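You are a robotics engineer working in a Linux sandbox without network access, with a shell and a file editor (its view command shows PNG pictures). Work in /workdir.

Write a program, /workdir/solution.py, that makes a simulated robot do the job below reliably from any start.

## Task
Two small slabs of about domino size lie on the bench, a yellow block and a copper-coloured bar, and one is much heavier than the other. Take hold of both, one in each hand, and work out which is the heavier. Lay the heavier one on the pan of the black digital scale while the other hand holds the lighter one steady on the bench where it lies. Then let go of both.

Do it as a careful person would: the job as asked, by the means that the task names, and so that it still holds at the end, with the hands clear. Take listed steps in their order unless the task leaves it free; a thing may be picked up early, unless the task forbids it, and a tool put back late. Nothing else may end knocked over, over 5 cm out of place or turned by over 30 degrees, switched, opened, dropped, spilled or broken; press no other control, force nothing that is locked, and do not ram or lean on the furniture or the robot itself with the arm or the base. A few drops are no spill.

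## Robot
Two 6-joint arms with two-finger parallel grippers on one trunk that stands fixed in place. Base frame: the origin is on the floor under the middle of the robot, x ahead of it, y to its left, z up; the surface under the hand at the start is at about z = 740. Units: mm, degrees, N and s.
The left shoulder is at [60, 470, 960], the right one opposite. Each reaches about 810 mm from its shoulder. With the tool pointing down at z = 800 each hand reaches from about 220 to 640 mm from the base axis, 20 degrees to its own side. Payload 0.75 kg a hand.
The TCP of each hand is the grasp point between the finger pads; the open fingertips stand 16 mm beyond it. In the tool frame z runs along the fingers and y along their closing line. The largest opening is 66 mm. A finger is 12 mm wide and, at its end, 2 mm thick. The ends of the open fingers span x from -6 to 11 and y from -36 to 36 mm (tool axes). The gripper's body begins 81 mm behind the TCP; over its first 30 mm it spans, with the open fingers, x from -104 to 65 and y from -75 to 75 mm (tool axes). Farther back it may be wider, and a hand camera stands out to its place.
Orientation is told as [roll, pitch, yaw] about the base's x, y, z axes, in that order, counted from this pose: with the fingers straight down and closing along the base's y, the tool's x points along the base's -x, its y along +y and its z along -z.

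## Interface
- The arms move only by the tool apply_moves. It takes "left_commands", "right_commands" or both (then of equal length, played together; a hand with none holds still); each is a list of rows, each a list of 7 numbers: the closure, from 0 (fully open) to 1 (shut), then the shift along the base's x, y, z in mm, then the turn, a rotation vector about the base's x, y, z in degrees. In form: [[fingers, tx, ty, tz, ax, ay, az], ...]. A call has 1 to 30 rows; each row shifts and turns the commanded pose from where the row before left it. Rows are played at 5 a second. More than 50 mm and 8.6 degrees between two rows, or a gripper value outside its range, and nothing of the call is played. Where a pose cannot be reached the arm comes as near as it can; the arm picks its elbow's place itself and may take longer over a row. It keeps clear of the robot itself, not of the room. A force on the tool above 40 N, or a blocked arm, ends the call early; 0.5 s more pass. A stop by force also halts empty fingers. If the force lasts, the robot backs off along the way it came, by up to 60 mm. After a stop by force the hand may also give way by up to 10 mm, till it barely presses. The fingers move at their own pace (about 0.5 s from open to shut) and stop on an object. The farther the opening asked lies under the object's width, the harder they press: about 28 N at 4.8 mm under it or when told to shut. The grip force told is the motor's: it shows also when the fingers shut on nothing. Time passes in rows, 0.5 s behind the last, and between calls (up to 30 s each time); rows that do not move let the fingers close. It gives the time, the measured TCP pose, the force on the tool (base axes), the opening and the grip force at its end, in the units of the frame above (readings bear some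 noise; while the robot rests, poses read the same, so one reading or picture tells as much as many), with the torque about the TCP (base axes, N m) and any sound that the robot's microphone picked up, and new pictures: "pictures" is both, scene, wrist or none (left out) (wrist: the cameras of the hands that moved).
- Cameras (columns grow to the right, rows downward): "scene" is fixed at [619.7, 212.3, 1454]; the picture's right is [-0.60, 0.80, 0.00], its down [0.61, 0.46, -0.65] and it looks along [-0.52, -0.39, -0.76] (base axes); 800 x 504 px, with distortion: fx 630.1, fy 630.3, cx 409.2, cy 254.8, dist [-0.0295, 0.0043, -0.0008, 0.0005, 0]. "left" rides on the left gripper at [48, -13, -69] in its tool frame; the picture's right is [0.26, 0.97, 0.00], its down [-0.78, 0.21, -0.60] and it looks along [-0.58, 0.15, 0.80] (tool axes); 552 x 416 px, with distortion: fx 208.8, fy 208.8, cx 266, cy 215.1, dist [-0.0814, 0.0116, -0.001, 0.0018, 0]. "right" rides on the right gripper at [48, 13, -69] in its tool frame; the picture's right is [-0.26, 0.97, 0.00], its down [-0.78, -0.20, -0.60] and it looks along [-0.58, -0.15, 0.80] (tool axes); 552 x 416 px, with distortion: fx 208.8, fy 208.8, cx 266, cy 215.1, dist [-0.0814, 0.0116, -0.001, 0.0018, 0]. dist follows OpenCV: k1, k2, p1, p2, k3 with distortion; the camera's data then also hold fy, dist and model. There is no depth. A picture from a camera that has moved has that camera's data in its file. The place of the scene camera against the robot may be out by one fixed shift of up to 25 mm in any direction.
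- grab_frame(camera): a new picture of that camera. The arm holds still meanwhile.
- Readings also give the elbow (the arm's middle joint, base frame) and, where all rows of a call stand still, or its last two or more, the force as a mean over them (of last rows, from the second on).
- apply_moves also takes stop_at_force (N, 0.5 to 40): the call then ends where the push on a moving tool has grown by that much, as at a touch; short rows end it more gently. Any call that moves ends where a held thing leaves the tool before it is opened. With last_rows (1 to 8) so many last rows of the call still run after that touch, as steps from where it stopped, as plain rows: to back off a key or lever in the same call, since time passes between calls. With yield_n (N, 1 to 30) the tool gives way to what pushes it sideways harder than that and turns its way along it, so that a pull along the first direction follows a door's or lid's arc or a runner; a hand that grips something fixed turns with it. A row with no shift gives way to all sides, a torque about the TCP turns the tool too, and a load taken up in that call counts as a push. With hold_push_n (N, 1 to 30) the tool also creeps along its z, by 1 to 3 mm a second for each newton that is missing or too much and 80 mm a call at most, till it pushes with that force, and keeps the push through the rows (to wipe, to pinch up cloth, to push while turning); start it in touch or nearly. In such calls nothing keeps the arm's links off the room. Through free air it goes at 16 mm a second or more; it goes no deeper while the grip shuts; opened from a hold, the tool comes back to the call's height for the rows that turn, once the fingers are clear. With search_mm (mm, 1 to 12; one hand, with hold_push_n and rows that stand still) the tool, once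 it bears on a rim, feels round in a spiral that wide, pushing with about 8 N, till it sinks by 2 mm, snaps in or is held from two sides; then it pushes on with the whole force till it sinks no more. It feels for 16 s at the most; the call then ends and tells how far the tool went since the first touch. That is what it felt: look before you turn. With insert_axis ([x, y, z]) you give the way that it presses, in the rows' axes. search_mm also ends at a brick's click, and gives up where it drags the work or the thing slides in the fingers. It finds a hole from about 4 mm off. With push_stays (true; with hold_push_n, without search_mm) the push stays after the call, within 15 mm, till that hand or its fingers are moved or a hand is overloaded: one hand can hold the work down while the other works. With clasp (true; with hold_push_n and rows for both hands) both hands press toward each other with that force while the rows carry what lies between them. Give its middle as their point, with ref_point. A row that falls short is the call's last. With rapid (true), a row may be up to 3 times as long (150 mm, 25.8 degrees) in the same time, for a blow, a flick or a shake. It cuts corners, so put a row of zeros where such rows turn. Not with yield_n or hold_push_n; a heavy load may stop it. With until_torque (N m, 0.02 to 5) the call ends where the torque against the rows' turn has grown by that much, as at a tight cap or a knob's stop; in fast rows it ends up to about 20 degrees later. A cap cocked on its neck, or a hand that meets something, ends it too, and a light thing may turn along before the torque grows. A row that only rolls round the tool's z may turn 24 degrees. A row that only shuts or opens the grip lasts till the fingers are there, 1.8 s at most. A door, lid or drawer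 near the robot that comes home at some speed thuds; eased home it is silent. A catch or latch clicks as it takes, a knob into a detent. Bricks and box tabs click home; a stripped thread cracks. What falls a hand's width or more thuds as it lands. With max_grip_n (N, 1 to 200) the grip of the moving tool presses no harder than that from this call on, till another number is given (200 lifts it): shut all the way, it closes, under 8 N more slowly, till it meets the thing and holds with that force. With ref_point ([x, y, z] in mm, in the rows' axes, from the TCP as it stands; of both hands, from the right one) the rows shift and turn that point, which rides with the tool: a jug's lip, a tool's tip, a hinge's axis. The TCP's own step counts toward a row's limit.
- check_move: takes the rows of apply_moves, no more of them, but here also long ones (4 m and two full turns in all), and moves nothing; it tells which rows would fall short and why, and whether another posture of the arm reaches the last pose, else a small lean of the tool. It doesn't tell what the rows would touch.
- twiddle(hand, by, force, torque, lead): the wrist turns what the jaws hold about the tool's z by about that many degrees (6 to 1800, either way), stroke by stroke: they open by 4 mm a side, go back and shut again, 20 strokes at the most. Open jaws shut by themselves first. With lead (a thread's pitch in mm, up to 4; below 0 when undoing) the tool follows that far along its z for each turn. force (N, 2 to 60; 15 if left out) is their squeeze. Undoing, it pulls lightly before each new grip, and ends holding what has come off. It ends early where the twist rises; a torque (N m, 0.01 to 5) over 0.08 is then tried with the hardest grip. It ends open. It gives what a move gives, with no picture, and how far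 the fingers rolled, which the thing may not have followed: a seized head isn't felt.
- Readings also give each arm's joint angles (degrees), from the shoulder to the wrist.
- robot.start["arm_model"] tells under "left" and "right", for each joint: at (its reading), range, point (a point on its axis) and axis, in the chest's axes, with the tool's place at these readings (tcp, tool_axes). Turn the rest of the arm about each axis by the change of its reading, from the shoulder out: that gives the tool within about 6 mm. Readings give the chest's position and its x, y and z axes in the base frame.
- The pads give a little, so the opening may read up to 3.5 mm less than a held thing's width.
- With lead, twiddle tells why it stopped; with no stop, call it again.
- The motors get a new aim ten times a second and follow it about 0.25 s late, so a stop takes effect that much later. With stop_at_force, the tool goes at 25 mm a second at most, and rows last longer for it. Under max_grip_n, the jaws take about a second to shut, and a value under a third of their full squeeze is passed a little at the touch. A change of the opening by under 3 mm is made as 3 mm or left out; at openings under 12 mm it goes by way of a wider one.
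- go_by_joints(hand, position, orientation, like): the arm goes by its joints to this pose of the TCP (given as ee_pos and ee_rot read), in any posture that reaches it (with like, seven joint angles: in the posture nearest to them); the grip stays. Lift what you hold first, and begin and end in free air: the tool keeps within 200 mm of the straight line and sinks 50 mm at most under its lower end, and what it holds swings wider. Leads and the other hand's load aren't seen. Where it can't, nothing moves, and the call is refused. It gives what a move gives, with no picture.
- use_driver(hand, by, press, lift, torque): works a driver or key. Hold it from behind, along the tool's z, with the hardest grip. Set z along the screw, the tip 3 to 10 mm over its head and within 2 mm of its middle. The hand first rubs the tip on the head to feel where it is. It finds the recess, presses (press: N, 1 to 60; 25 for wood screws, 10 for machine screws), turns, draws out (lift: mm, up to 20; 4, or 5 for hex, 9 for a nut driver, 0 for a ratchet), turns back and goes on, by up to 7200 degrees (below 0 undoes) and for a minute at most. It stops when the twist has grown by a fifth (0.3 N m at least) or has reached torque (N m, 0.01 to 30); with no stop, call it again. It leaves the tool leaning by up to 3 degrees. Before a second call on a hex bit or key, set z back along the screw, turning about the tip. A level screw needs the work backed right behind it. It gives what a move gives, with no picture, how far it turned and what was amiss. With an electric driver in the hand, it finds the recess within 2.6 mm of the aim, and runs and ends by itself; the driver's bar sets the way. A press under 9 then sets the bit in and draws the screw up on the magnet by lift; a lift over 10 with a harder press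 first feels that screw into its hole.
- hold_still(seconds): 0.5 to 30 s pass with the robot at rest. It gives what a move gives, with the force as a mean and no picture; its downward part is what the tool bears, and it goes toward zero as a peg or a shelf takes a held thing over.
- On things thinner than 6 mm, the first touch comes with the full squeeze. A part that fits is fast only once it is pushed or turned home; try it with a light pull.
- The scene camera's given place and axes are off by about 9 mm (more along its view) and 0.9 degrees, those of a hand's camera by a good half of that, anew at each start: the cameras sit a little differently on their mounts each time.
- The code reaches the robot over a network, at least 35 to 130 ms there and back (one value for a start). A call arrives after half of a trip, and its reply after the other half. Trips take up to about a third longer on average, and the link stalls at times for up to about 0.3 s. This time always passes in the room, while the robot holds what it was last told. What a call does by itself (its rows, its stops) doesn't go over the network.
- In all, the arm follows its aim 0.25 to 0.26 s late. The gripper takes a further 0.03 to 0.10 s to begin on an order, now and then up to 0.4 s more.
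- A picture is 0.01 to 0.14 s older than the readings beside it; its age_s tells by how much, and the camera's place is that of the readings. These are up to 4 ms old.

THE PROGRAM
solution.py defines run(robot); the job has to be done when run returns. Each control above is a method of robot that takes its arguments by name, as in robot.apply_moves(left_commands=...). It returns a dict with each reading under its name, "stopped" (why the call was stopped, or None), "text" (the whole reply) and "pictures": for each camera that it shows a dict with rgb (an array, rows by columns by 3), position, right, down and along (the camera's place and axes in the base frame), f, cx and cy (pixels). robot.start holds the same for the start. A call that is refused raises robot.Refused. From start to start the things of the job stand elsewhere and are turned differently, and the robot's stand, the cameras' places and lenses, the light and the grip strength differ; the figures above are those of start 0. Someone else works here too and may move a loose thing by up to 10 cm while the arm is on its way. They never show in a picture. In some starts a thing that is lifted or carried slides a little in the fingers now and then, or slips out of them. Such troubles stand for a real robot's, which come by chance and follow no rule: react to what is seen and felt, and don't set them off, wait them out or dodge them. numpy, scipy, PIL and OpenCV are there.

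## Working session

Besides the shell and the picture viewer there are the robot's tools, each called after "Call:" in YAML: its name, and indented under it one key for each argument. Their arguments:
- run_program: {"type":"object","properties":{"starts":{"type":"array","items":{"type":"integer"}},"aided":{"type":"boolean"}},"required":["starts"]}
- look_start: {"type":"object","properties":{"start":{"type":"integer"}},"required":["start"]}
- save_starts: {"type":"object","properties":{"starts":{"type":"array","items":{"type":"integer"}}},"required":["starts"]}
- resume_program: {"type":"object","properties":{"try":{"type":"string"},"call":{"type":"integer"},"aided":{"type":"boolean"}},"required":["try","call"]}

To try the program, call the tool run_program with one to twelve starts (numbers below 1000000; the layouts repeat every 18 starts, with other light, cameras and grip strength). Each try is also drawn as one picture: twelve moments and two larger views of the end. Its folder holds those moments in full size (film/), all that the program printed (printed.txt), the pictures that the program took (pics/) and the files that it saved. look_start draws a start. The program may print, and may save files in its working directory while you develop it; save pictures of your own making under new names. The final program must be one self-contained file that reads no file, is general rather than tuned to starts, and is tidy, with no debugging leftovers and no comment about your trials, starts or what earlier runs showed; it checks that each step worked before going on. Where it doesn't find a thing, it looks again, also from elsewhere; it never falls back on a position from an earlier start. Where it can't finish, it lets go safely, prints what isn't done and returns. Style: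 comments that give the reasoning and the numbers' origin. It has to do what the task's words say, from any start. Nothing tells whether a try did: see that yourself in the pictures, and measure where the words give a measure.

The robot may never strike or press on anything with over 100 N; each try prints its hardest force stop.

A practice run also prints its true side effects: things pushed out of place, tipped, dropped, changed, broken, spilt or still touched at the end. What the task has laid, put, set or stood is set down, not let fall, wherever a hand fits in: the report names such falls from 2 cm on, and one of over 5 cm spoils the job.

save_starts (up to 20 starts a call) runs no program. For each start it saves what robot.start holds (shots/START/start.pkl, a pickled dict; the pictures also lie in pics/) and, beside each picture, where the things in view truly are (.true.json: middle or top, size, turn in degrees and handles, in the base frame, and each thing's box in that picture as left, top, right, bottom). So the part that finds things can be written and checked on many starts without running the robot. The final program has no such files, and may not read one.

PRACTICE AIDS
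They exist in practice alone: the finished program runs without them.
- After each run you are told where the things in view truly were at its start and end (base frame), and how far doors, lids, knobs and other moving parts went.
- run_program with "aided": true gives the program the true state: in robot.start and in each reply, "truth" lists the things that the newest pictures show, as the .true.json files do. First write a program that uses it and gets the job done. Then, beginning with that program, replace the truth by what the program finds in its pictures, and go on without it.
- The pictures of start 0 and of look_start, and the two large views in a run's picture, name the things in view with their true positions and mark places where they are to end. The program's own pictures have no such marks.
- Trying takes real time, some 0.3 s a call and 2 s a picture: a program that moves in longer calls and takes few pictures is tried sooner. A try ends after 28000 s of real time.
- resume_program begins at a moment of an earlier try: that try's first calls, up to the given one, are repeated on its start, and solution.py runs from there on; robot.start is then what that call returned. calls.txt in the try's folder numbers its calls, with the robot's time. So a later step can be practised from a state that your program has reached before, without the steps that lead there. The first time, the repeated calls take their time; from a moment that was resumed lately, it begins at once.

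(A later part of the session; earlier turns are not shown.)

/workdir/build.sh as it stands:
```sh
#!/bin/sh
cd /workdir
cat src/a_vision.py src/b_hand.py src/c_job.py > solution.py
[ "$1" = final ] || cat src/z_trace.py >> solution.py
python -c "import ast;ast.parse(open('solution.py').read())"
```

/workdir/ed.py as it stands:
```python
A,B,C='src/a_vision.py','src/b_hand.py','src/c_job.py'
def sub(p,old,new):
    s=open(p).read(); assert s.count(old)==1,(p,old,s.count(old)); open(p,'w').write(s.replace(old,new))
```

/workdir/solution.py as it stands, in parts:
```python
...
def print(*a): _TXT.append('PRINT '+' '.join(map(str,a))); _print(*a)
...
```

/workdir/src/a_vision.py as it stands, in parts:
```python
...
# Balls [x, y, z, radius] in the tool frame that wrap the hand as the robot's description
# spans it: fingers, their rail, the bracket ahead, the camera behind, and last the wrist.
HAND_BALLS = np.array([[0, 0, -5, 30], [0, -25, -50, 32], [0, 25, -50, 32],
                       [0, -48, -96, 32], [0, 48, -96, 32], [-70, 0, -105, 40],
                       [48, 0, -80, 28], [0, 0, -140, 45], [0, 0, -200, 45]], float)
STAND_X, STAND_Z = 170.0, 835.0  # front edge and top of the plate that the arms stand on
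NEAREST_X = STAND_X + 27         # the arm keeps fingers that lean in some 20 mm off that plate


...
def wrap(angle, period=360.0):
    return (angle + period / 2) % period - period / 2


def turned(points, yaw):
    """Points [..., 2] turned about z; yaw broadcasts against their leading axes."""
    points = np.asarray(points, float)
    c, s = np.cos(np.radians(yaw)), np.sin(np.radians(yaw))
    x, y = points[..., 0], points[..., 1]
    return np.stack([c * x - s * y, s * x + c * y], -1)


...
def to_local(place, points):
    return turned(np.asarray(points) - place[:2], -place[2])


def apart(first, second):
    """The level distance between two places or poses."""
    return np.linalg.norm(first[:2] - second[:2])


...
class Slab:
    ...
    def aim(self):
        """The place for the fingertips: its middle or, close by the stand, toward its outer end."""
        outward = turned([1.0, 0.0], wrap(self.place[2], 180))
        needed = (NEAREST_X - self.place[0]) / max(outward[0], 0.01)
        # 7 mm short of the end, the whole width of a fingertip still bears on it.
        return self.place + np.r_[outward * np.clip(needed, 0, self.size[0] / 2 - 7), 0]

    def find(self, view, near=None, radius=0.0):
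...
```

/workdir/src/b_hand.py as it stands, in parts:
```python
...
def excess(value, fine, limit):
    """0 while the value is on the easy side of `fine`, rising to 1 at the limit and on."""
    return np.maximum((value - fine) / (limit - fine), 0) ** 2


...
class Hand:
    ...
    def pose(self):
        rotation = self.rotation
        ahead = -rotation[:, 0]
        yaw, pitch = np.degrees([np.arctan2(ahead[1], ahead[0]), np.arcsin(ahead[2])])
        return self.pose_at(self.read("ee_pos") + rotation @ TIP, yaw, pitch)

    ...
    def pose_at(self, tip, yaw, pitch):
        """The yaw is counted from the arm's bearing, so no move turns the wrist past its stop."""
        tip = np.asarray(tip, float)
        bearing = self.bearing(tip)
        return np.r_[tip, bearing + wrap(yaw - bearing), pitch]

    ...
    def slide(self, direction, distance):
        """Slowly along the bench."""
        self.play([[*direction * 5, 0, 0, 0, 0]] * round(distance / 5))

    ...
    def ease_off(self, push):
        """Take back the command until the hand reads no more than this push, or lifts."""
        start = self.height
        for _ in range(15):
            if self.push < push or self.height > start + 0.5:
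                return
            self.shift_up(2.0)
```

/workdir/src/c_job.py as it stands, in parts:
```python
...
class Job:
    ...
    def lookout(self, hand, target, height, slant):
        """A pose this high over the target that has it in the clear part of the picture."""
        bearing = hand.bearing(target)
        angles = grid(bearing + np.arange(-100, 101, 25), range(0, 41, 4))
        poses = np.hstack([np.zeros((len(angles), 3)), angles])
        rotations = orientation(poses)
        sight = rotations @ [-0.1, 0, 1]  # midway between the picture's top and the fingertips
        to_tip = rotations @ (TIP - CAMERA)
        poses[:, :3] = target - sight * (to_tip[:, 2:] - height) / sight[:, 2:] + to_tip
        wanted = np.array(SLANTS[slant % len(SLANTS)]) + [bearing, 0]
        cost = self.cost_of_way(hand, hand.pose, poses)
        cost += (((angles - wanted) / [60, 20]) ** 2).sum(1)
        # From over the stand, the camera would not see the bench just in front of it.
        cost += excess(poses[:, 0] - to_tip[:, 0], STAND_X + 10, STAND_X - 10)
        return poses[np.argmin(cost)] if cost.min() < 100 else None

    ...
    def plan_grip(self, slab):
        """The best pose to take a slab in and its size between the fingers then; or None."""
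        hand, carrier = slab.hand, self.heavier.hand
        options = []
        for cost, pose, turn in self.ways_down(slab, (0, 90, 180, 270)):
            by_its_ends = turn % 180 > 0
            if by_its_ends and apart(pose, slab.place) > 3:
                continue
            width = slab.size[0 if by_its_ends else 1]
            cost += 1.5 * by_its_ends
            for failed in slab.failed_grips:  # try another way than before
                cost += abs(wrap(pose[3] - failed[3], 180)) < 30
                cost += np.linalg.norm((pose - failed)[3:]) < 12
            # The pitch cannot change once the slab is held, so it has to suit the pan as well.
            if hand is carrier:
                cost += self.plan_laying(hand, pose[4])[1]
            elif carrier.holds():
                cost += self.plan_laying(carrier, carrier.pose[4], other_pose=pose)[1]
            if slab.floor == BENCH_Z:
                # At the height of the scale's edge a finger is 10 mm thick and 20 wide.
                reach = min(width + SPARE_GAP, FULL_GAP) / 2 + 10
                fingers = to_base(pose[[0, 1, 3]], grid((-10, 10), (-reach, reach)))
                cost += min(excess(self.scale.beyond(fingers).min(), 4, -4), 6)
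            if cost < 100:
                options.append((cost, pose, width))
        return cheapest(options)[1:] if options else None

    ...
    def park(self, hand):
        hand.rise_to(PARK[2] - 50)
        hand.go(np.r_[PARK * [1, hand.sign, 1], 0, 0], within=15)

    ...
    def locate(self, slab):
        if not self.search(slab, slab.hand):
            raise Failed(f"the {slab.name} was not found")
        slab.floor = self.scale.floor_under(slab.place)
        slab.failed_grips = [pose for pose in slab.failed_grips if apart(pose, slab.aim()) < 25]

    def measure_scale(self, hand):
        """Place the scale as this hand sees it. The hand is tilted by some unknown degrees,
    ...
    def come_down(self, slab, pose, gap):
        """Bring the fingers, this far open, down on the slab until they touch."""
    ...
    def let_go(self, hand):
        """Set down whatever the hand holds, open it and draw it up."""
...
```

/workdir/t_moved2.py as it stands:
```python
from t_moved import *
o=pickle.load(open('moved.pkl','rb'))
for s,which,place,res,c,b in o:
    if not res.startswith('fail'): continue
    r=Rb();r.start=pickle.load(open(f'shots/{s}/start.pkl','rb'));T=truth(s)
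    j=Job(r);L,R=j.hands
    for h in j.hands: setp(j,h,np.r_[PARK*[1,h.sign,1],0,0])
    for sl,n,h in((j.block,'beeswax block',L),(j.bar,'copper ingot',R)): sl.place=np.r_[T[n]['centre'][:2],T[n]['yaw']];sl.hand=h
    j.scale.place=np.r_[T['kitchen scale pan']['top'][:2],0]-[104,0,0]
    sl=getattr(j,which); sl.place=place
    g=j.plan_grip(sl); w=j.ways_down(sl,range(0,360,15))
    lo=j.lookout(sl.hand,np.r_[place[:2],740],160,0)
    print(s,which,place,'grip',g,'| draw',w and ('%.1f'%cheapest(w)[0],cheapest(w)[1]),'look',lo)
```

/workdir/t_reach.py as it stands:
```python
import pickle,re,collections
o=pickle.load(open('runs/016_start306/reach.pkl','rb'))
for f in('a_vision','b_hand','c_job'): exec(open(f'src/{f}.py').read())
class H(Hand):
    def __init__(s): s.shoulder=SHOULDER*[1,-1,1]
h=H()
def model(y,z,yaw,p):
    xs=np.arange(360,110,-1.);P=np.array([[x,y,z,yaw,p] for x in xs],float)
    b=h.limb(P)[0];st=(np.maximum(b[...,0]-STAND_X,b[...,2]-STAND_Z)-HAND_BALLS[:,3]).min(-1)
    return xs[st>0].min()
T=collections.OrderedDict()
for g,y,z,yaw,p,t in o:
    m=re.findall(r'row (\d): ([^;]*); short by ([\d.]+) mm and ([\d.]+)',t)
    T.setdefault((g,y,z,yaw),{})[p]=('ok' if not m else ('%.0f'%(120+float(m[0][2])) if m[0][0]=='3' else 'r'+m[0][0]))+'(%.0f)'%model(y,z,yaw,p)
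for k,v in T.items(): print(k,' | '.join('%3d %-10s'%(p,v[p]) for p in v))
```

View /workdir/view/m338.png

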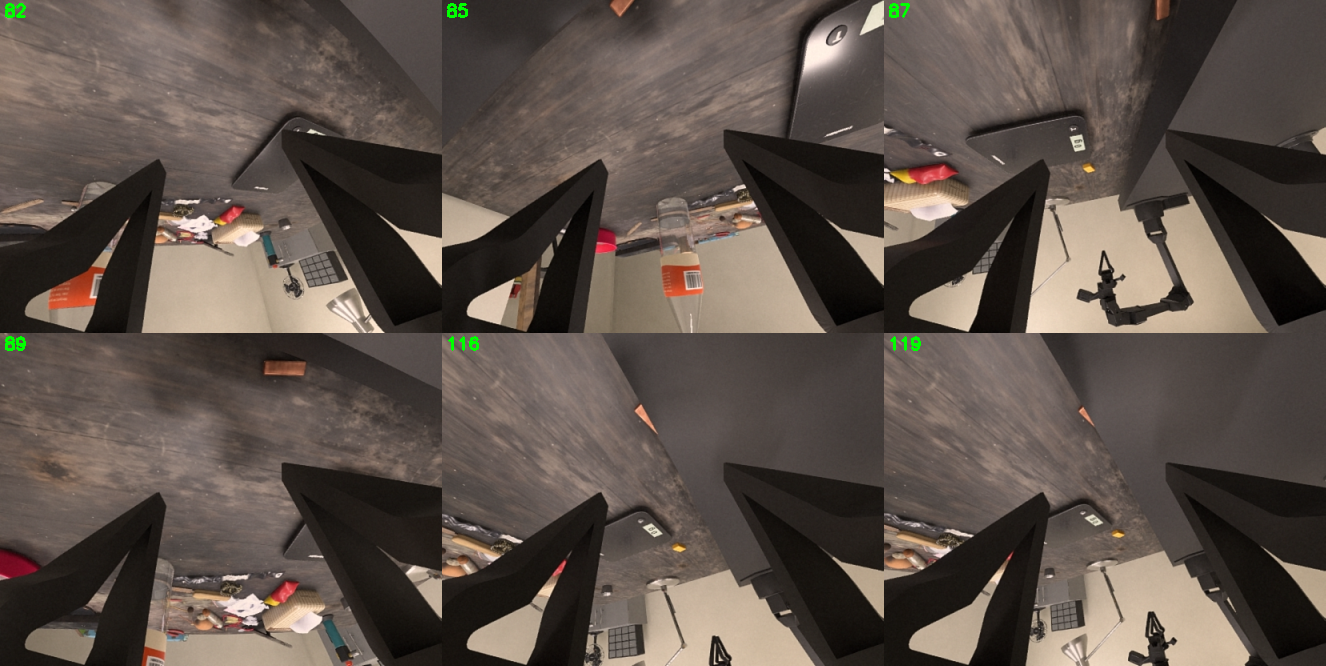

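```bash
cd /workdir && python - <<'EOF'
from ed import *
sub(C,'''        # From over the stand, the camera would not see the bench just in front of it.
        cost += excess(poses[:, 0] - to_tip[:, 0], STAND_X + 10, STAND_X - 10)
''','''        # The line of sight has to pass the stand's edge by a slab's half length.
        passing = target[0] + sight[:, 0] / sight[:, 2] * (STAND_Z - target[2])
        cost += np.minimum(excess(passing, STAND_X + 40, STAND_X + 25), 20)
''')
sub(C,'''            if by_its_ends and apart(pose, slab.place) > 3:
''','''            if by_its_ends and abs(to_local(slab.place, pose[:2])[0]) > 3:
''')
sub(A,'''        """The place for the fingertips: its middle or, close by the stand, toward its outer end."""
        outward = turned([1.0, 0.0], wrap(self.place[2], 180))
        needed = (NEAREST_X - self.place[0]) / max(outward[0], 0.01)
        # 7 mm short of the end, the whole width of a fingertip still bears on it.
        return self.place + np.r_[outward * np.clip(needed, 0, self.size[0] / 2 - 7), 0]
''','''        """The place for the fingertips: its middle or, close by the stand, its outer part."""
        outward, most = turned([1.0, 0.0], wrap(self.place[2], 180)), self.size[0] / 2 - 8
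        if outward[0] < 0.5:  # it lies along the stand
            outward, most = np.array([1.0, 0.0]), self.size[1] / 2 - 1
        needed = (NEAREST_X - self.place[0]) / outward[0]
        return self.place + np.r_[outward * np.clip(needed, 0, most), 0]
''')
sub(A,'''# spans it: fingers, their rail, the bracket ahead, the camera behind, and last the wrist.
HAND_BALLS = np.array([[0, 0, -5, 30], [0, -25, -50, 32], [0, 25, -50, 32],
                       [0, -48, -96, 32], [0, 48, -96, 32], [-70, 0, -105, 40],
                       [48, 0, -80, 28], [0, 0, -140, 45], [0, 0, -200, 45]], float)
''','''# spans it: open fingers, their rail, the bracket ahead, the camera behind, and last the wrist.
HAND_BALLS = np.array([[0, -33, 8, 19], [0, 33, 8, 19], [0, -35, -45, 32], [0, 35, -45, 32],
                       [0, -48, -96, 32], [0, 48, -96, 32], [-70, 0, -105, 40],
                       [48, 0, -80, 28], [0, 0, -140, 45], [0, 0, -200, 45]], float)
''')
sub(A,'''NEAREST_X = STAND_X + 27         # the arm keeps fingers that lean in some 20 mm off that plate
''','''NEAREST_X = STAND_X + 25         # the arm keeps even fingers that lean in 15 to 25 mm off it
''')
EOF
python t_reach.py | grep '^(44, -330' ; python t_moved2.py | sed 's/array//g' | cut -c1-200 | grep -v 'draw \[\]' | awk 'NR%2==0'; python t_moved2.py | grep 'draw \[\]' | cut -c1-32 | tr '\n' ' '; python t_plan.py | cut -c1-150
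```

```text
(44, -330, 742, 180)   0 210(283)   |  20 186(189)   |  30 182(188)   |  40 179(186)  
(44, -330, 742, 150)   0 229(274)   |  20 207(206)   |  30 198(205)   |  40 193(203)  
(44, -330, 742, 120)   0 236(247)   |  20 223(226)   |  30 226(219)   |  40 222(217)  
(44, -330, 742, 90)   0 229(251)   |  20 r2(251)    |  30 r2(251)    |  40 r2(251)   
(44, -330, 742, 0)   0 233(244)   | -15 188(217)   | -30 177(190)  
(44, -330, 742, 45)   0 231(234)   | -15 218(214)   | -30 208(208)  
(44, -330, 770, 180)   0 202(205)   |  20 185(189)   |  30 185(188)   |  40 183(186)  
(44, -330, 770, 150)   0 222(222)   |  20 206(206)   |  30 199(205)   |  40 197(203)  
(44, -330, 770, 120)   0 233(234)   |  20 222(224)   |  30 217(219)   |  40 212(217)  
(44, -330, 770, 90)   0 225(238)   |  20 228(238)   |  30 228(238)   |  40 239(251)  
(44, -330, 770, 0)   0 202(200)   | -15 186(185)   | -30 185(183)  
(44, -330, 770, 45)   0 227(225)   | -15 215(214)   | -30 204(208)  
(44, -330, 800, 180)   0 194(205)   |  20 186(189)   |  30 186(188)   |  40 184(186)  
(44, -330, 800, 150)   0 206(222)   |  20 198(206)   |  30 195(205)   |  40 195(203)  
(44, -330, 800, 120)   0 218(234)   |  20 212(224)   |  30 209(219)   |  40 208(217)  
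(44, -330, 800, 90)   0 212(238)   |  20 215(238)   |  30 217(238)   |  40 228(238)  
(44, -330, 800, 0)   0 192(200)   | -15 186(185)   | -30 185(183)  
(44, -330, 800, 45)   0 212(225)   | -15 206(214)   | -30 201(208)  
0 bar [ 229. -378.   16.] grip (([ 229., -378.,  740.,   16.,  -25.]), 14.0) | draw ('1.9', ([ 229., -378.,  740.,  151.,   35.])) look [ 228. -378.  900.   29.    8.]
0 bar [ 184. -306.   16.] grip None | draw ('4.0', ([ 195., -303.,  740.,  181.,   25.])) look [ 199. -325.  900.  128.   16.]
0 bar [ 184. -372.   16.] grip None | draw ('4.4', ([ 195., -369.,  740.,  181.,   25.])) look [ 198. -406.  900.  113.   20.]
0 bar [ 226. -423.   16.] grip (([ 226., -423.,  740.,   16.,  -25.]), 14.0) | draw ('2.4', ([ 226., -423.,  740.,  151.,   35.])) look [ 225. -423.  900.   16.    8.]
1 bar [ 186. -234.    3.] grip (([ 195., -234.,  740.,  183.,   25.]), 14.0) | draw ('3.8', ([ 195., -234.,  740.,  183.,   25.])) look [ 204. -280.  900.  112.   24.]
1 bar [ 185. -183.    3.] grip (([ 195., -182.,  740.,  183.,   25.]), 14.0) | draw ('3.7', ([ 195., -182.,  740.,  183.,   25.])) look [ 201. -215.  900.  117.   20.]
1 bar [ 172. -172.    3.] grip (([ 189., -171.,  740.,  183.,   35.]), 14.0) | draw ('5.3', ([ 189., -171.,  740.,  183.,   35.])) look [ 203. -226.  900.  119.   28.]
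1 block [187. 259.  45.] grip None | draw ('3.8', ([ 195.,  267.,  740., -180.,   25.])) look [ 203.  305.  900. -109.   24.]
1 block [187. 217.  45.] grip None | draw ('3.7', ([ 195.,  226.,  740., -180.,   25.])) look [ 201.  251.  900. -113.   20.]
1 block [182. 187.  45.] grip None | draw ('4.3', ([ 190.,  195.,  740., -180.,   15.])) look [ 204.  231.  900. -117.   24.]
1 block [194. 154.  45.] grip None | draw ('3.6', ([ 195.,  154.,  740., -180.,   25.])) look [ 206.  176.  900. -117.   16.]
7 bar [ 204. -348.   30.] grip (([ 204., -348.,  740.,   30.,  -25.]), 14.0) | draw ('3.9', ([ 204., -348.,  740.,  165.,   25.])) look [ 204. -373.  900.   90.   16.]
7 bar [ 182. -321.   30.] grip None | draw ('4.0', ([ 195., -313.,  740.,  180.,   25.])) look [ 203. -351.  900.  126.   20.]
7 bar [ 205. -383.   30.] grip (([ 205., -383.,  740.,   30.,  -25.]), 14.0) | draw ('4.2', ([ 205., -383.,  740.,  165.,   25.])) look [ 203. -396.  900.   81.   12.]
12 bar [ 187. -278. -104.] grip None | draw ('4.0', ([ 193., -278.,  740.,  181.,   20.])) look [ 201. -325.  900.  107.   24.]
16 block [186. 129.  41.] grip None | draw ('3.8', ([ 195.,  137.,  740., -184.,   20.])) look [ 204.  161.  900. -120.   20.]
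1 bar [ 171. -207.    3.] grip N 1 bar [ 166. -234.    3.] grip N 1 bar [ 171. -261.    3.] grip N 1 block [168. 265.  45.] grip No 1 block [168. 211.  45.] grip No 1 block [169. 300.  45.] grip No 1 block [169. 176.  45.] grip No 12 bar [ 181. -245. -104.] grip  0 bar [16.  0.] 14.0 254 block [41.  0.] 24.0 485 lay [0. 0.] 61.28732894152504 507 c0.1 room 43 look [ 2.  3. 90. 56. 16.] [56. 16.] 0.5s
1 bar [183.  30.] 14.0 380 block [-135.   30.] 24.0 304 lay [0. 0.] 70.42892705954657 512 c0.1 room 158 look [ 2.  3. 90. 64. 16.] [64. 16.] 0.3s
2 bar [2. 5.] 14.0 409 block [-109.    0.] 24.0 401 lay [0. 0.] 59.768658944197874 511 c0.1 room 130 look [ 2.  3. 90. 54. 16.] [54. 16.] 0.6s
3 bar [-17.  20.] 14.0 468 block [68.  0.] 24.0 336 lay [  0. -28.] 51.53597836808627 547 c0.4 room 205 look [ 2.  3. 90. 60. 16.] [60. 16.] 0.6s
4 bar [102.  15.] 14.0 309 block [-71.   0.] 24.0 414 lay [0. 0.] 59.459489812869336 549 c0.2 room 135 look [ 2.  3. 90. 52. 16.] [52. 16.] 0.6s
5 bar [61.  0.] 14.0 291 block [-92.   0.] 24.0 482 lay [0. 0.] 57.331001141393116 474 c0.1 room 69 look [ 2.  3. 90. 52. 16.] [52. 16.] 0.8s
6 bar [79. 10.] 14.0 385 block [-84.   0.] 24.0 334 lay [0. 0.] 54.9262455066517 540 c0.1 room 88 look [ 2.  3. 90. 64. 16.] [64. 16.] 0.6s
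7 bar [30.  0.] 14.0 268 block [53.  0.] 24.0 575 lay [-28. -28.] -45.0 453 c0.6 room 40 look [ 2.  3. 90. 55. 16.] [55. 20.] 0.5s
8 bar [51.  5.] 14.0 323 block [-35.   0.] 24.0 381 lay [-28.   0.] 47.080046230292496 550 c0.4 room 84 look [ 2.  3. 90. 56. 16.] [56. 16.] 0.5s
9 bar [-33.  25.] 14.0 474 block [54.  0.] 24.0 474 lay [-28. -28.] 49.03492751613096 555 c0.7 room 96 look [-5. -8. 90. 56. 24.] [56. 24.] 0.5s
10 bar [29. 10.] 14.0 360 block [16.  0.] 24.0 412 lay [0. 0.] 51.34019174590991 523 c0.1 room 57 look [ 2.  3. 90. 61. 16.] [61. 16.] 0.4s
11 bar [41. 15.] 14.0 380 block [-84.   5.] 24.0 443 lay [-28. -28.] 55.00797980144134 543 c0.5 room 98 look [ 2.  3. 90. 63. 16.] [63. 16.] 0.6s
12 bar [76.  0.] 14.0 316 block [74.  0.] 24.0 520 lay [  0. -28.] 151.98588190021337 490 c0.3 room 49 look [ 2.  3. 90. 57. 16.] [57. 16.] 0.5s
13 bar [-77.  20.] 14.0 529 block [-41.   0.] 24.0 437 lay [0. 0.] 49.67086834083731 545 c0.2 room 102 look [ 2.  3. 90. 58. 16.] [58. 16.] 0.6s
14 bar [-61.  10.] 14.0 323 block [-73.  10.] 24.0 382 lay [0. 0.] 66.40435272638415 525 c0.2 room 48 look [ 2.  3. 90. 61. 16.] [61. 16.] 0.4s
15 bar [-25.  15.] 14.0 369 block [-66.   5.] 24.0 455 lay [0. 0.] 59.931871875730955 544 c0.2 room 47 look [ 2.  3. 90. 53. 16.] [53. 16.] 0.6s
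16 bar [30. 20.] 14.0 380 block [41.  0.] 24.0 407 lay [-28. -28.] 67.83440727092773 551 c0.7 room 39 look [-1. -2. 90. 61. 20.] [111.  32.] 0.4s
17 bar [103.   5.] 14.0 356 block [-0.  0.] 24.0 399 lay [0. 0.] 64.87389642220477 535 c0.1 room 108 look [ 2.  3. 90. 59. 16.] [59. 16.] 0.6s
```

```bash
cd /workdir && cat > src/z_stand.py <<'EOF'


# ---- development test: first push a slab up to the stand (not part of the final program)
_find=Job.find_things
def _find_push(self):
    _find(self)
    if self.scale.place is None: self.measure_scale(self.bar.hand); self.park(self.bar.hand)
    rng=np.random.default_rng(int(abs(self.robot.start['left_contact_force'][0]*1000+self.robot.start['pictures']['scene']['position'][0]*10)))
    slab=self.block if self.block.place[0]<self.bar.place[0]+15 else self.bar
    hand=slab.hand; old=slab.place.copy(); want=rng.uniform(182,205)
    self.locate(slab)
    for _ in range(4):
        try:
            if slab.place[0]<want+8: break
            pose=hand.pose_at([*slab.aim()[:2],740],-hand.sign*170,30)
            self.come_down(slab,pose,0)
            hand.ease_off(hand.friction+5)
            for _ in range(2):
                d=np.array([want-hand.pose[0],0]); n=np.linalg.norm(d)
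                if n>5: hand.slide(d/n,min(n,140))
        except Setback: pass
        self.let_go(hand)
        slab.place=hand.pose[[0,1,3]]; self.locate(slab)
    print('TEST pushed',slab.name,old.round(),'->',slab.place.round())
    self.park(hand); slab.place=old
Job.find_things=_find_push
EOF
./build.sh && cat src/z_stand.py >> solution.py && awk 'length>100' src/a_vision.py src/b_hand.py src/c_job.py
```

```text
(no output)
```

Call:
run_program:
  starts: [324,325,331,334,336,338]

```text
start 324: the program ran to its end; ended at 552 s after 555 calls; force stops 0; side effects: none; picture: runs/018_start324/film.png
truly, at the start (base frame, mm): beeswax block middle [348.0, 80.0, 747.0], turned -139.0 degrees; copper ingot middle [275.0, -339.0, 744.0], turned 16.0 degrees; kitchen scale pan top [408.0, -106.0, 758.0], turned -90.0 degrees; water bottle middle [588.0, -443.0, 899.0], turned 90.0 degrees; lid middle [588.0, -443.0, 1053.0], turned 90.0 degrees; kitchen scale middle [390.0, -106.0, 749.0], turned -90.0 degrees; kitchen scale tare button middle [304.0, -161.0, 759.0], slid to -0.0 (shut 0.0, open 2.0); long plastic wrapper middle [605.0, -263.0, 743.0], its own corners [[644.0, -413.0, 746.0], [588.0, -110.0, 740.0], [563.0, -114.0, 742.0], [619.0, -416.0, 740.0]], 100% lying open; black pin vice middle [670.0, -479.0, 752.0], turned 90.0 degrees; flat file middle [678.0, -386.0, 748.0], turned 90.0 degrees; part stripped red wire middle [744.0, -436.0, 742.0], turned 90.0 degrees; red and yellow snack bag middle [663.0, -81.0, 753.0]; soldering tweezers leaf middle [698.0, -643.0, 745.0], turned to -0.0 degrees (shut 0.0, open 2.0); brass rod middle [798.0, -371.0, 741.0], turned 90.0 degrees; dapping punch middle [816.0, -331.0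, 750.0], turned 90.0 degrees; crumpled tissue middle [749.0, -161.0, 745.0], its own corners [[770.0, -222.0, 740.0], [810.0, -158.0, 750.0], [731.0, -101.0, 742.0], [686.0, -159.0, 740.0]], 92% lying open
truly, at the end (base frame, mm): beeswax block middle [278.0, 82.0, 747.0], turned -134.0 degrees; copper ingot middle [408.0, -100.0, 762.0], turned 167.0 degrees; kitchen scale pan top [408.0, -106.0, 758.0], turned -90.0 degrees; kitchen scale tare button middle [304.0, -161.0, 759.0], slid to -0.0 (shut 0.0, open 2.0); desk lamp middle [609.0, 384.0, 968.0], turned 90.0 degrees; lid middle [588.0, -443.0, 1053.0], turned 90.0 degrees; water bottle middle [588.0, -443.0, 899.0], turned 90.0 degrees; kitchen scale middle [390.0, -106.0, 749.0], turned -90.0 degrees; long plastic wrapper middle [605.0, -263.0, 743.0], its own corners [[644.0, -413.0, 746.0], [588.0, -110.0, 740.0], [563.0, -114.0, 742.0], [619.0, -416.0, 740.0]], 100% lying open; brass filigree ornament middle [647.0, -240.0, 749.0], turned 82.0 degrees
truly, parts that move: kitchen scale tare button slides from 0 (shut) to 2 (open) mm: -0 at the start, -0 to -0 on the way, -0 at the end; soldering tweezers leaf turns from 0 (shut) to 2 (open) degrees: -0 at the start, -0 to -0 on the way, -0 at the end; desk lamp switch slides from 0 (shut) to 2 (open) mm: -0 at the start, -0 to -0 on the way, -0 at the end
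TEST pushed copper bar [ 265. -328.   15.] -> [ 202. -330.   17.]
copper bar: the right hand does not get to [ 199. -328.  770.  197.   20.]
copper bar: it does not lie between the fingers
yellow block: it is no longer seen where it lay
hefted: copper bar 0.62 N, yellow block 0.28 N
copper bar: the right hand lost what it held
done: the copper bar lies on the scale
calls 555 t 552.4

start 325: the program ran to its end; ended at 365 s after 337 calls; force stops 0; side effects: none; picture: runs/018_start325/film.png
truly, at the start (base frame, mm): beeswax block middle [243.0, 238.0, 747.0], turned 45.0 degrees; copper ingot middle [246.0, -234.0, 744.0], turned 3.0 degrees; kitchen scale pan top [408.0, 35.0, 758.0], turned -90.0 degrees; kitchen scale middle [390.0, 35.0, 749.0], turned -90.0 degrees; kitchen scale tare button middle [304.0, -20.0, 759.0], slid to -0.0 (shut 0.0, open 2.0); long plastic wrapper middle [605.0, -213.0, 743.0], its own corners [[644.0, -363.0, 746.0], [588.0, -60.0, 740.0], [563.0, -64.0, 742.0], [619.0, -366.0, 740.0]], 100% lying open; lid middle [588.0, -393.0, 1053.0], turned 90.0 degrees; red and yellow snack bag middle [663.0, -31.0, 753.0]; water bottle middle [588.0, -393.0, 899.0], turned 90.0 degrees; brass filigree ornament middle [647.0, -190.0, 749.0], turned 82.0 degrees; desk lamp middle [609.0, 525.0, 968.0], turned 90.0 degrees; striped tissue pack middle [743.0, 41.0, 768.0]; steel parts cup middle [720.0, 355.0, 758.0], turned 90.0 degrees
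truly, at the end (base frame, mm): beeswax block middle [282.0, 314.0, 747.0], turned 51.0 degrees; copper ingot middle [405.0, 41.0, 762.0], turned -110.0 degrees; kitchen scale pan top [408.0, 35.0, 758.0], turned -90.0 degrees; lid middle [588.0, -393.0, 1053.0], turned 90.0 degrees; water bottle middle [588.0, -393.0, 899.0], turned 90.0 degrees; desk lamp middle [609.0, 525.0, 968.0], turned 90.0 degrees; kitchen scale tare button middle [304.0, -20.0, 759.0], slid to -0.0 (shut 0.0, open 2.0); kitchen scale middle [390.0, 35.0, 749.0], turned -90.0 degrees; long plastic wrapper middle [605.0, -213.0, 743.0], its own corners [[644.0, -363.0, 746.0], [588.0, -60.0, 740.0], [563.0, -64.0, 742.0], [619.0, -366.0, 740.0]], 100% lying open
truly, parts that move: kitchen scale tare button slides from 0 (shut) to 2 (open) mm: -0 at the start, -0 to -0 on the way, -0 at the end; desk lamp switch slides from 0 (shut) to 2 (open) mm: -0 at the start, -0 to -0 on the way, -0 at the end
TEST pushed yellow block [246. 244.  46.] -> [287. 303.  54.]
hefted: copper bar 0.85 N, yellow block 0.25 N
done: the copper bar lies on the scale
calls 337 t 364.6

start 331: the program ran to its end; ended at 385 s after 388 calls; force stops 0; side effects: none; picture: runs/018_start331/film.png
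truly, at the start (base frame, mm): beeswax block middle [399.0, 5.0, 747.0], turned 53.0 degrees; copper ingot middle [279.0, -321.0, 744.0], turned 30.0 degrees; kitchen scale pan top [408.0, -122.0, 758.0], turned -90.0 degrees; kitchen scale tare button middle [304.0, -177.0, 759.0], slid to -0.0 (shut 0.0, open 2.0); lid middle [588.0, -393.0, 1053.0], turned 90.0 degrees; water bottle middle [588.0, -393.0, 899.0], turned 90.0 degrees; kitchen scale middle [390.0, -122.0, 749.0], turned -90.0 degrees; long plastic wrapper middle [605.0, -213.0, 743.0], its own corners [[644.0, -363.0, 746.0], [588.0, -60.0, 740.0], [563.0, -64.0, 742.0], [619.0, -366.0, 740.0]], 100% lying open; brass filigree ornament middle [647.0, -190.0, 749.0], turned 82.0 degrees; flat file middle [678.0, -336.0, 748.0], turned 90.0 degrees; black pin vice middle [670.0, -429.0, 752.0], turned 90.0 degrees
truly, at the end (base frame, mm): beeswax block middle [399.0, 3.0, 747.0], turned 53.0 degrees; copper ingot middle [402.0, -123.0, 762.0], turned -86.0 degrees; kitchen scale pan top [408.0, -122.0, 758.0], turned -90.0 degrees; lid middle [588.0, -393.0, 1053.0], turned 90.0 degrees; kitchen scale tare button middle [304.0, -177.0, 759.0], slid to -0.0 (shut 0.0, open 2.0); desk lamp middle [609.0, 368.0, 968.0], turned 90.0 degrees; water bottle middle [588.0, -393.0, 899.0], turned 90.0 degrees; kitchen scale middle [390.0, -122.0, 749.0], turned -90.0 degrees; long plastic wrapper middle [605.0, -213.0, 743.0], its own corners [[644.0, -363.0, 746.0], [588.0, -60.0, 740.0], [563.0, -64.0, 742.0], [619.0, -366.0, 740.0]], 100% lying open
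truly, parts that move: kitchen scale tare button slides from 0 (shut) to 2 (open) mm: -0 at the start, -0 to -0 on the way, -0 at the end; desk lamp switch slides from 0 (shut) to 2 (open) mm: -0 at the start, -0 to -0 on the way, -0 at the end
TEST pushed copper bar [ 299. -306.   30.] -> [ 191. -304.   27.]
hefted: copper bar 0.80 N, yellow block 0.19 N
copper bar: the right hand lost what it held
done: the copper bar lies on the scale
calls 388 t 384.9

start 334: the program ran to its end; ended at 352 s after 361 calls; force stops 0; side effects: none; picture: runs/018_start334/film.png
truly, at the start (base frame, mm): beeswax block middle [297.0, 134.0, 747.0], turned 16.0 degrees; copper ingot middle [407.0, -282.0, 744.0], turned 29.0 degrees; kitchen scale pan top [408.0, -35.0, 758.0], turned -90.0 degrees; kitchen scale middle [390.0, -35.0, 749.0], turned -90.0 degrees; lid middle [588.0, -393.0, 1053.0], turned 90.0 degrees; kitchen scale tare button middle [304.0, -90.0, 759.0], slid to -0.0 (shut 0.0, open 2.0); water bottle middle [588.0, -393.0, 899.0], turned 90.0 degrees; red and yellow snack bag middle [663.0, -31.0, 753.0]; long plastic wrapper middle [605.0, -213.0, 743.0], its own corners [[644.0, -363.0, 746.0], [588.0, -60.0, 740.0], [563.0, -64.0, 742.0], [619.0, -366.0, 740.0]], 100% lying open; striped tissue pack middle [743.0, 41.0, 768.0]; brass filigree ornament middle [647.0, -190.0, 749.0], turned 82.0 degrees; flat file middle [678.0, -336.0, 748.0], turned 90.0 degrees; steel parts cup middle [720.0, 285.0, 758.0], turned 90.0 degrees; desk lamp middle [609.0, 455.0, 968.0], turned 90.0 degrees; crumpled tissue middle [749.0, -111.0, 745.0], its own corners [[770.0, -172.0, 740.0], [810.0, -108.0, 750.0], [731.0, -51.0, 742.0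], [686.0, -109.0, 740.0]], 92% lying open; black pin vice middle [670.0, -429.0, 752.0], turned 90.0 degrees
truly, at the end (base frame, mm): beeswax block middle [342.0, 177.0, 747.0], turned 24.0 degrees; copper ingot middle [411.0, -38.0, 762.0], turned 52.0 degrees; kitchen scale pan top [408.0, -35.0, 758.0], turned -90.0 degrees; lid middle [588.0, -393.0, 1053.0], turned 90.0 degrees; water bottle middle [588.0, -393.0, 899.0], turned 90.0 degrees; desk lamp middle [609.0, 455.0, 968.0], turned 90.0 degrees; kitchen scale tare button middle [304.0, -90.0, 759.0], slid to -0.0 (shut 0.0, open 2.0); kitchen scale middle [390.0, -35.0, 749.0], turned -90.0 degrees; long plastic wrapper middle [605.0, -213.0, 743.0], its own corners [[644.0, -363.0, 746.0], [588.0, -60.0, 740.0], [563.0, -64.0, 742.0], [619.0, -366.0, 740.0]], 100% lying open
truly, parts that move: kitchen scale tare button slides from 0 (shut) to 2 (open) mm: -0 at the start, -0 to -0 on the way, -0 at the end; desk lamp switch slides from 0 (shut) to 2 (open) mm: -0 at the start, -0 to -0 on the way, -0 at the end
TEST pushed yellow block [310. 111.  15.] -> [345. 166.  25.]
hefted: copper bar 0.49 N, yellow block 0.01 N
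done: the copper bar lies on the scale
calls 361 t 352.1

start 336: the program ran to its end; ended at 289 s after 291 calls; force stops 0; side effects: none; picture: runs/018_start336/film.png
truly, at the start (base frame, mm): beeswax block middle [374.0, 53.0, 747.0], turned -106.0 degrees; copper ingot middle [278.0, -245.0, 744.0], turned -104.0 degrees; kitchen scale pan top [408.0, -97.0, 758.0], turned -90.0 degrees; lid middle [588.0, -393.0, 1053.0], turned 90.0 degrees; water bottle middle [588.0, -393.0, 899.0], turned 90.0 degrees; kitchen scale middle [390.0, -97.0, 749.0], turned -90.0 degrees; kitchen scale tare button middle [304.0, -152.0, 759.0], slid to -0.0 (shut 0.0, open 2.0); long plastic wrapper middle [605.0, -213.0, 743.0], its own corners [[644.0, -363.0, 746.0], [588.0, -60.0, 740.0], [563.0, -64.0, 742.0], [619.0, -366.0, 740.0]], 100% lying open; flat file middle [678.0, -336.0, 748.0], turned 90.0 degrees; part stripped red wire middle [744.0, -386.0, 742.0], turned 90.0 degrees; desk lamp middle [609.0, 393.0, 968.0], turned 90.0 degrees; red and yellow snack bag middle [663.0, -31.0, 753.0]; borax bag middle [729.0, -176.0, 745.0]
truly, at the end (base frame, mm): beeswax block middle [376.0, 53.0, 747.0], turned -104.0 degrees; copper ingot middle [416.0, -91.0, 762.0], turned 166.0 degrees; kitchen scale pan top [408.0, -97.0, 758.0], turned -90.0 degrees; lid middle [588.0, -393.0, 1053.0], turned 90.0 degrees; desk lamp middle [609.0, 393.0, 968.0], turned 90.0 degrees; kitchen scale tare button middle [304.0, -152.0, 759.0], slid to -0.0 (shut 0.0, open 2.0); water bottle middle [588.0, -393.0, 899.0], turned 90.0 degrees; kitchen scale middle [390.0, -97.0, 749.0], turned -90.0 degrees; long plastic wrapper middle [605.0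, -213.0, 743.0], its own corners [[644.0, -363.0, 746.0], [588.0, -60.0, 740.0], [563.0, -64.0, 742.0], [619.0, -366.0, 740.0]], 100% lying open
truly, parts that move: kitchen scale tare button slides from 0 (shut) to 2 (open) mm: -0 at the start, -0 to -0 on the way, -0 at the end; desk lamp switch slides from 0 (shut) to 2 (open) mm: -0 at the start, -0 to -0 on the way, -0 at the end
TEST pushed copper bar [ 282. -232.   76.] -> [ 203. -256.   74.]
hefted: copper bar 0.65 N, yellow block 0.16 N
done: the copper bar lies on the scale
calls 291 t 288.9

start 338: the program ran to its end; ended at 380 s after 369 calls; force stops 0; side effects: none; picture: runs/018_start338/film.png
truly, at the start (base frame, mm): beeswax block middle [294.0, 127.0, 747.0], turned 107.0 degrees; copper ingot middle [292.0, -260.0, 744.0], turned -61.0 degrees; kitchen scale pan top [408.0, -34.0, 758.0], turned -90.0 degrees; kitchen scale tare button middle [304.0, -89.0, 759.0], slid to -0.0 (shut 0.0, open 2.0); kitchen scale middle [390.0, -34.0, 749.0], turned -90.0 degrees; water bottle middle [588.0, -393.0, 899.0], turned 90.0 degrees; long plastic wrapper middle [605.0, -213.0, 743.0], its own corners [[644.0, -362.0, 746.0], [588.0, -59.0, 740.0], [563.0, -63.0, 742.0], [620.0, -366.0, 740.0]], 100% lying open; brass filigree ornament middle [647.0, -190.0, 749.0], turned 82.0 degrees; red and yellow snack bag middle [663.0, -31.0, 753.0]; flat file middle [678.0, -336.0, 748.0], turned 90.0 degrees; desk lamp middle [609.0, 456.0, 968.0], turned 90.0 degrees; striped tissue pack middle [743.0, 41.0, 768.0]; steel parts cup middle [720.0, 286.0, 758.0], turned 90.0 degrees; borax bag middle [729.0, -175.0, 745.0]; black pin vice middle [670.0, -429.0, 752.0],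 turned 90.0 degrees; crumpled tissue middle [749.0, -111.0, 745.0], its own corners [[770.0, -172.0, 740.0], [810.0, -108.0, 750.0], [731.0, -50.0, 742.0], [687.0, -109.0, 740.0]], 92% lying open
truly, at the end (base frame, mm): beeswax block middle [290.0, 98.0, 747.0], turned 104.0 degrees; copper ingot middle [420.0, -49.0, 762.0], turned -102.0 degrees; kitchen scale pan top [408.0, -34.0, 758.0], turned -90.0 degrees; desk lamp middle [609.0, 456.0, 968.0], turned 90.0 degrees; water bottle middle [588.0, -393.0, 899.0], turned 90.0 degrees; kitchen scale tare button middle [304.0, -89.0, 759.0], slid to -0.0 (shut 0.0, open 2.0); kitchen scale middle [390.0, -34.0, 749.0], turned -90.0 degrees; long plastic wrapper middle [605.0, -213.0, 743.0], its own corners [[644.0, -362.0, 746.0], [588.0, -59.0, 740.0], [563.0, -63.0, 742.0], [620.0, -366.0, 740.0]], 100% lying open
truly, parts that move: kitchen scale tare button slides from 0 (shut) to 2 (open) mm: -0 at the start, -0 to -0 on the way, -0 at the end; desk lamp switch slides from 0 (shut) to 2 (open) mm: -0 at the start, -0 to -0 on the way, -0 at the end
TEST pushed yellow block [287. 124. 108.] -> [285.  80. 108.]
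hefted: copper bar 0.72 N, yellow block 0.14 N
done: the copper bar lies on the scale
calls 369 t 380.3
```

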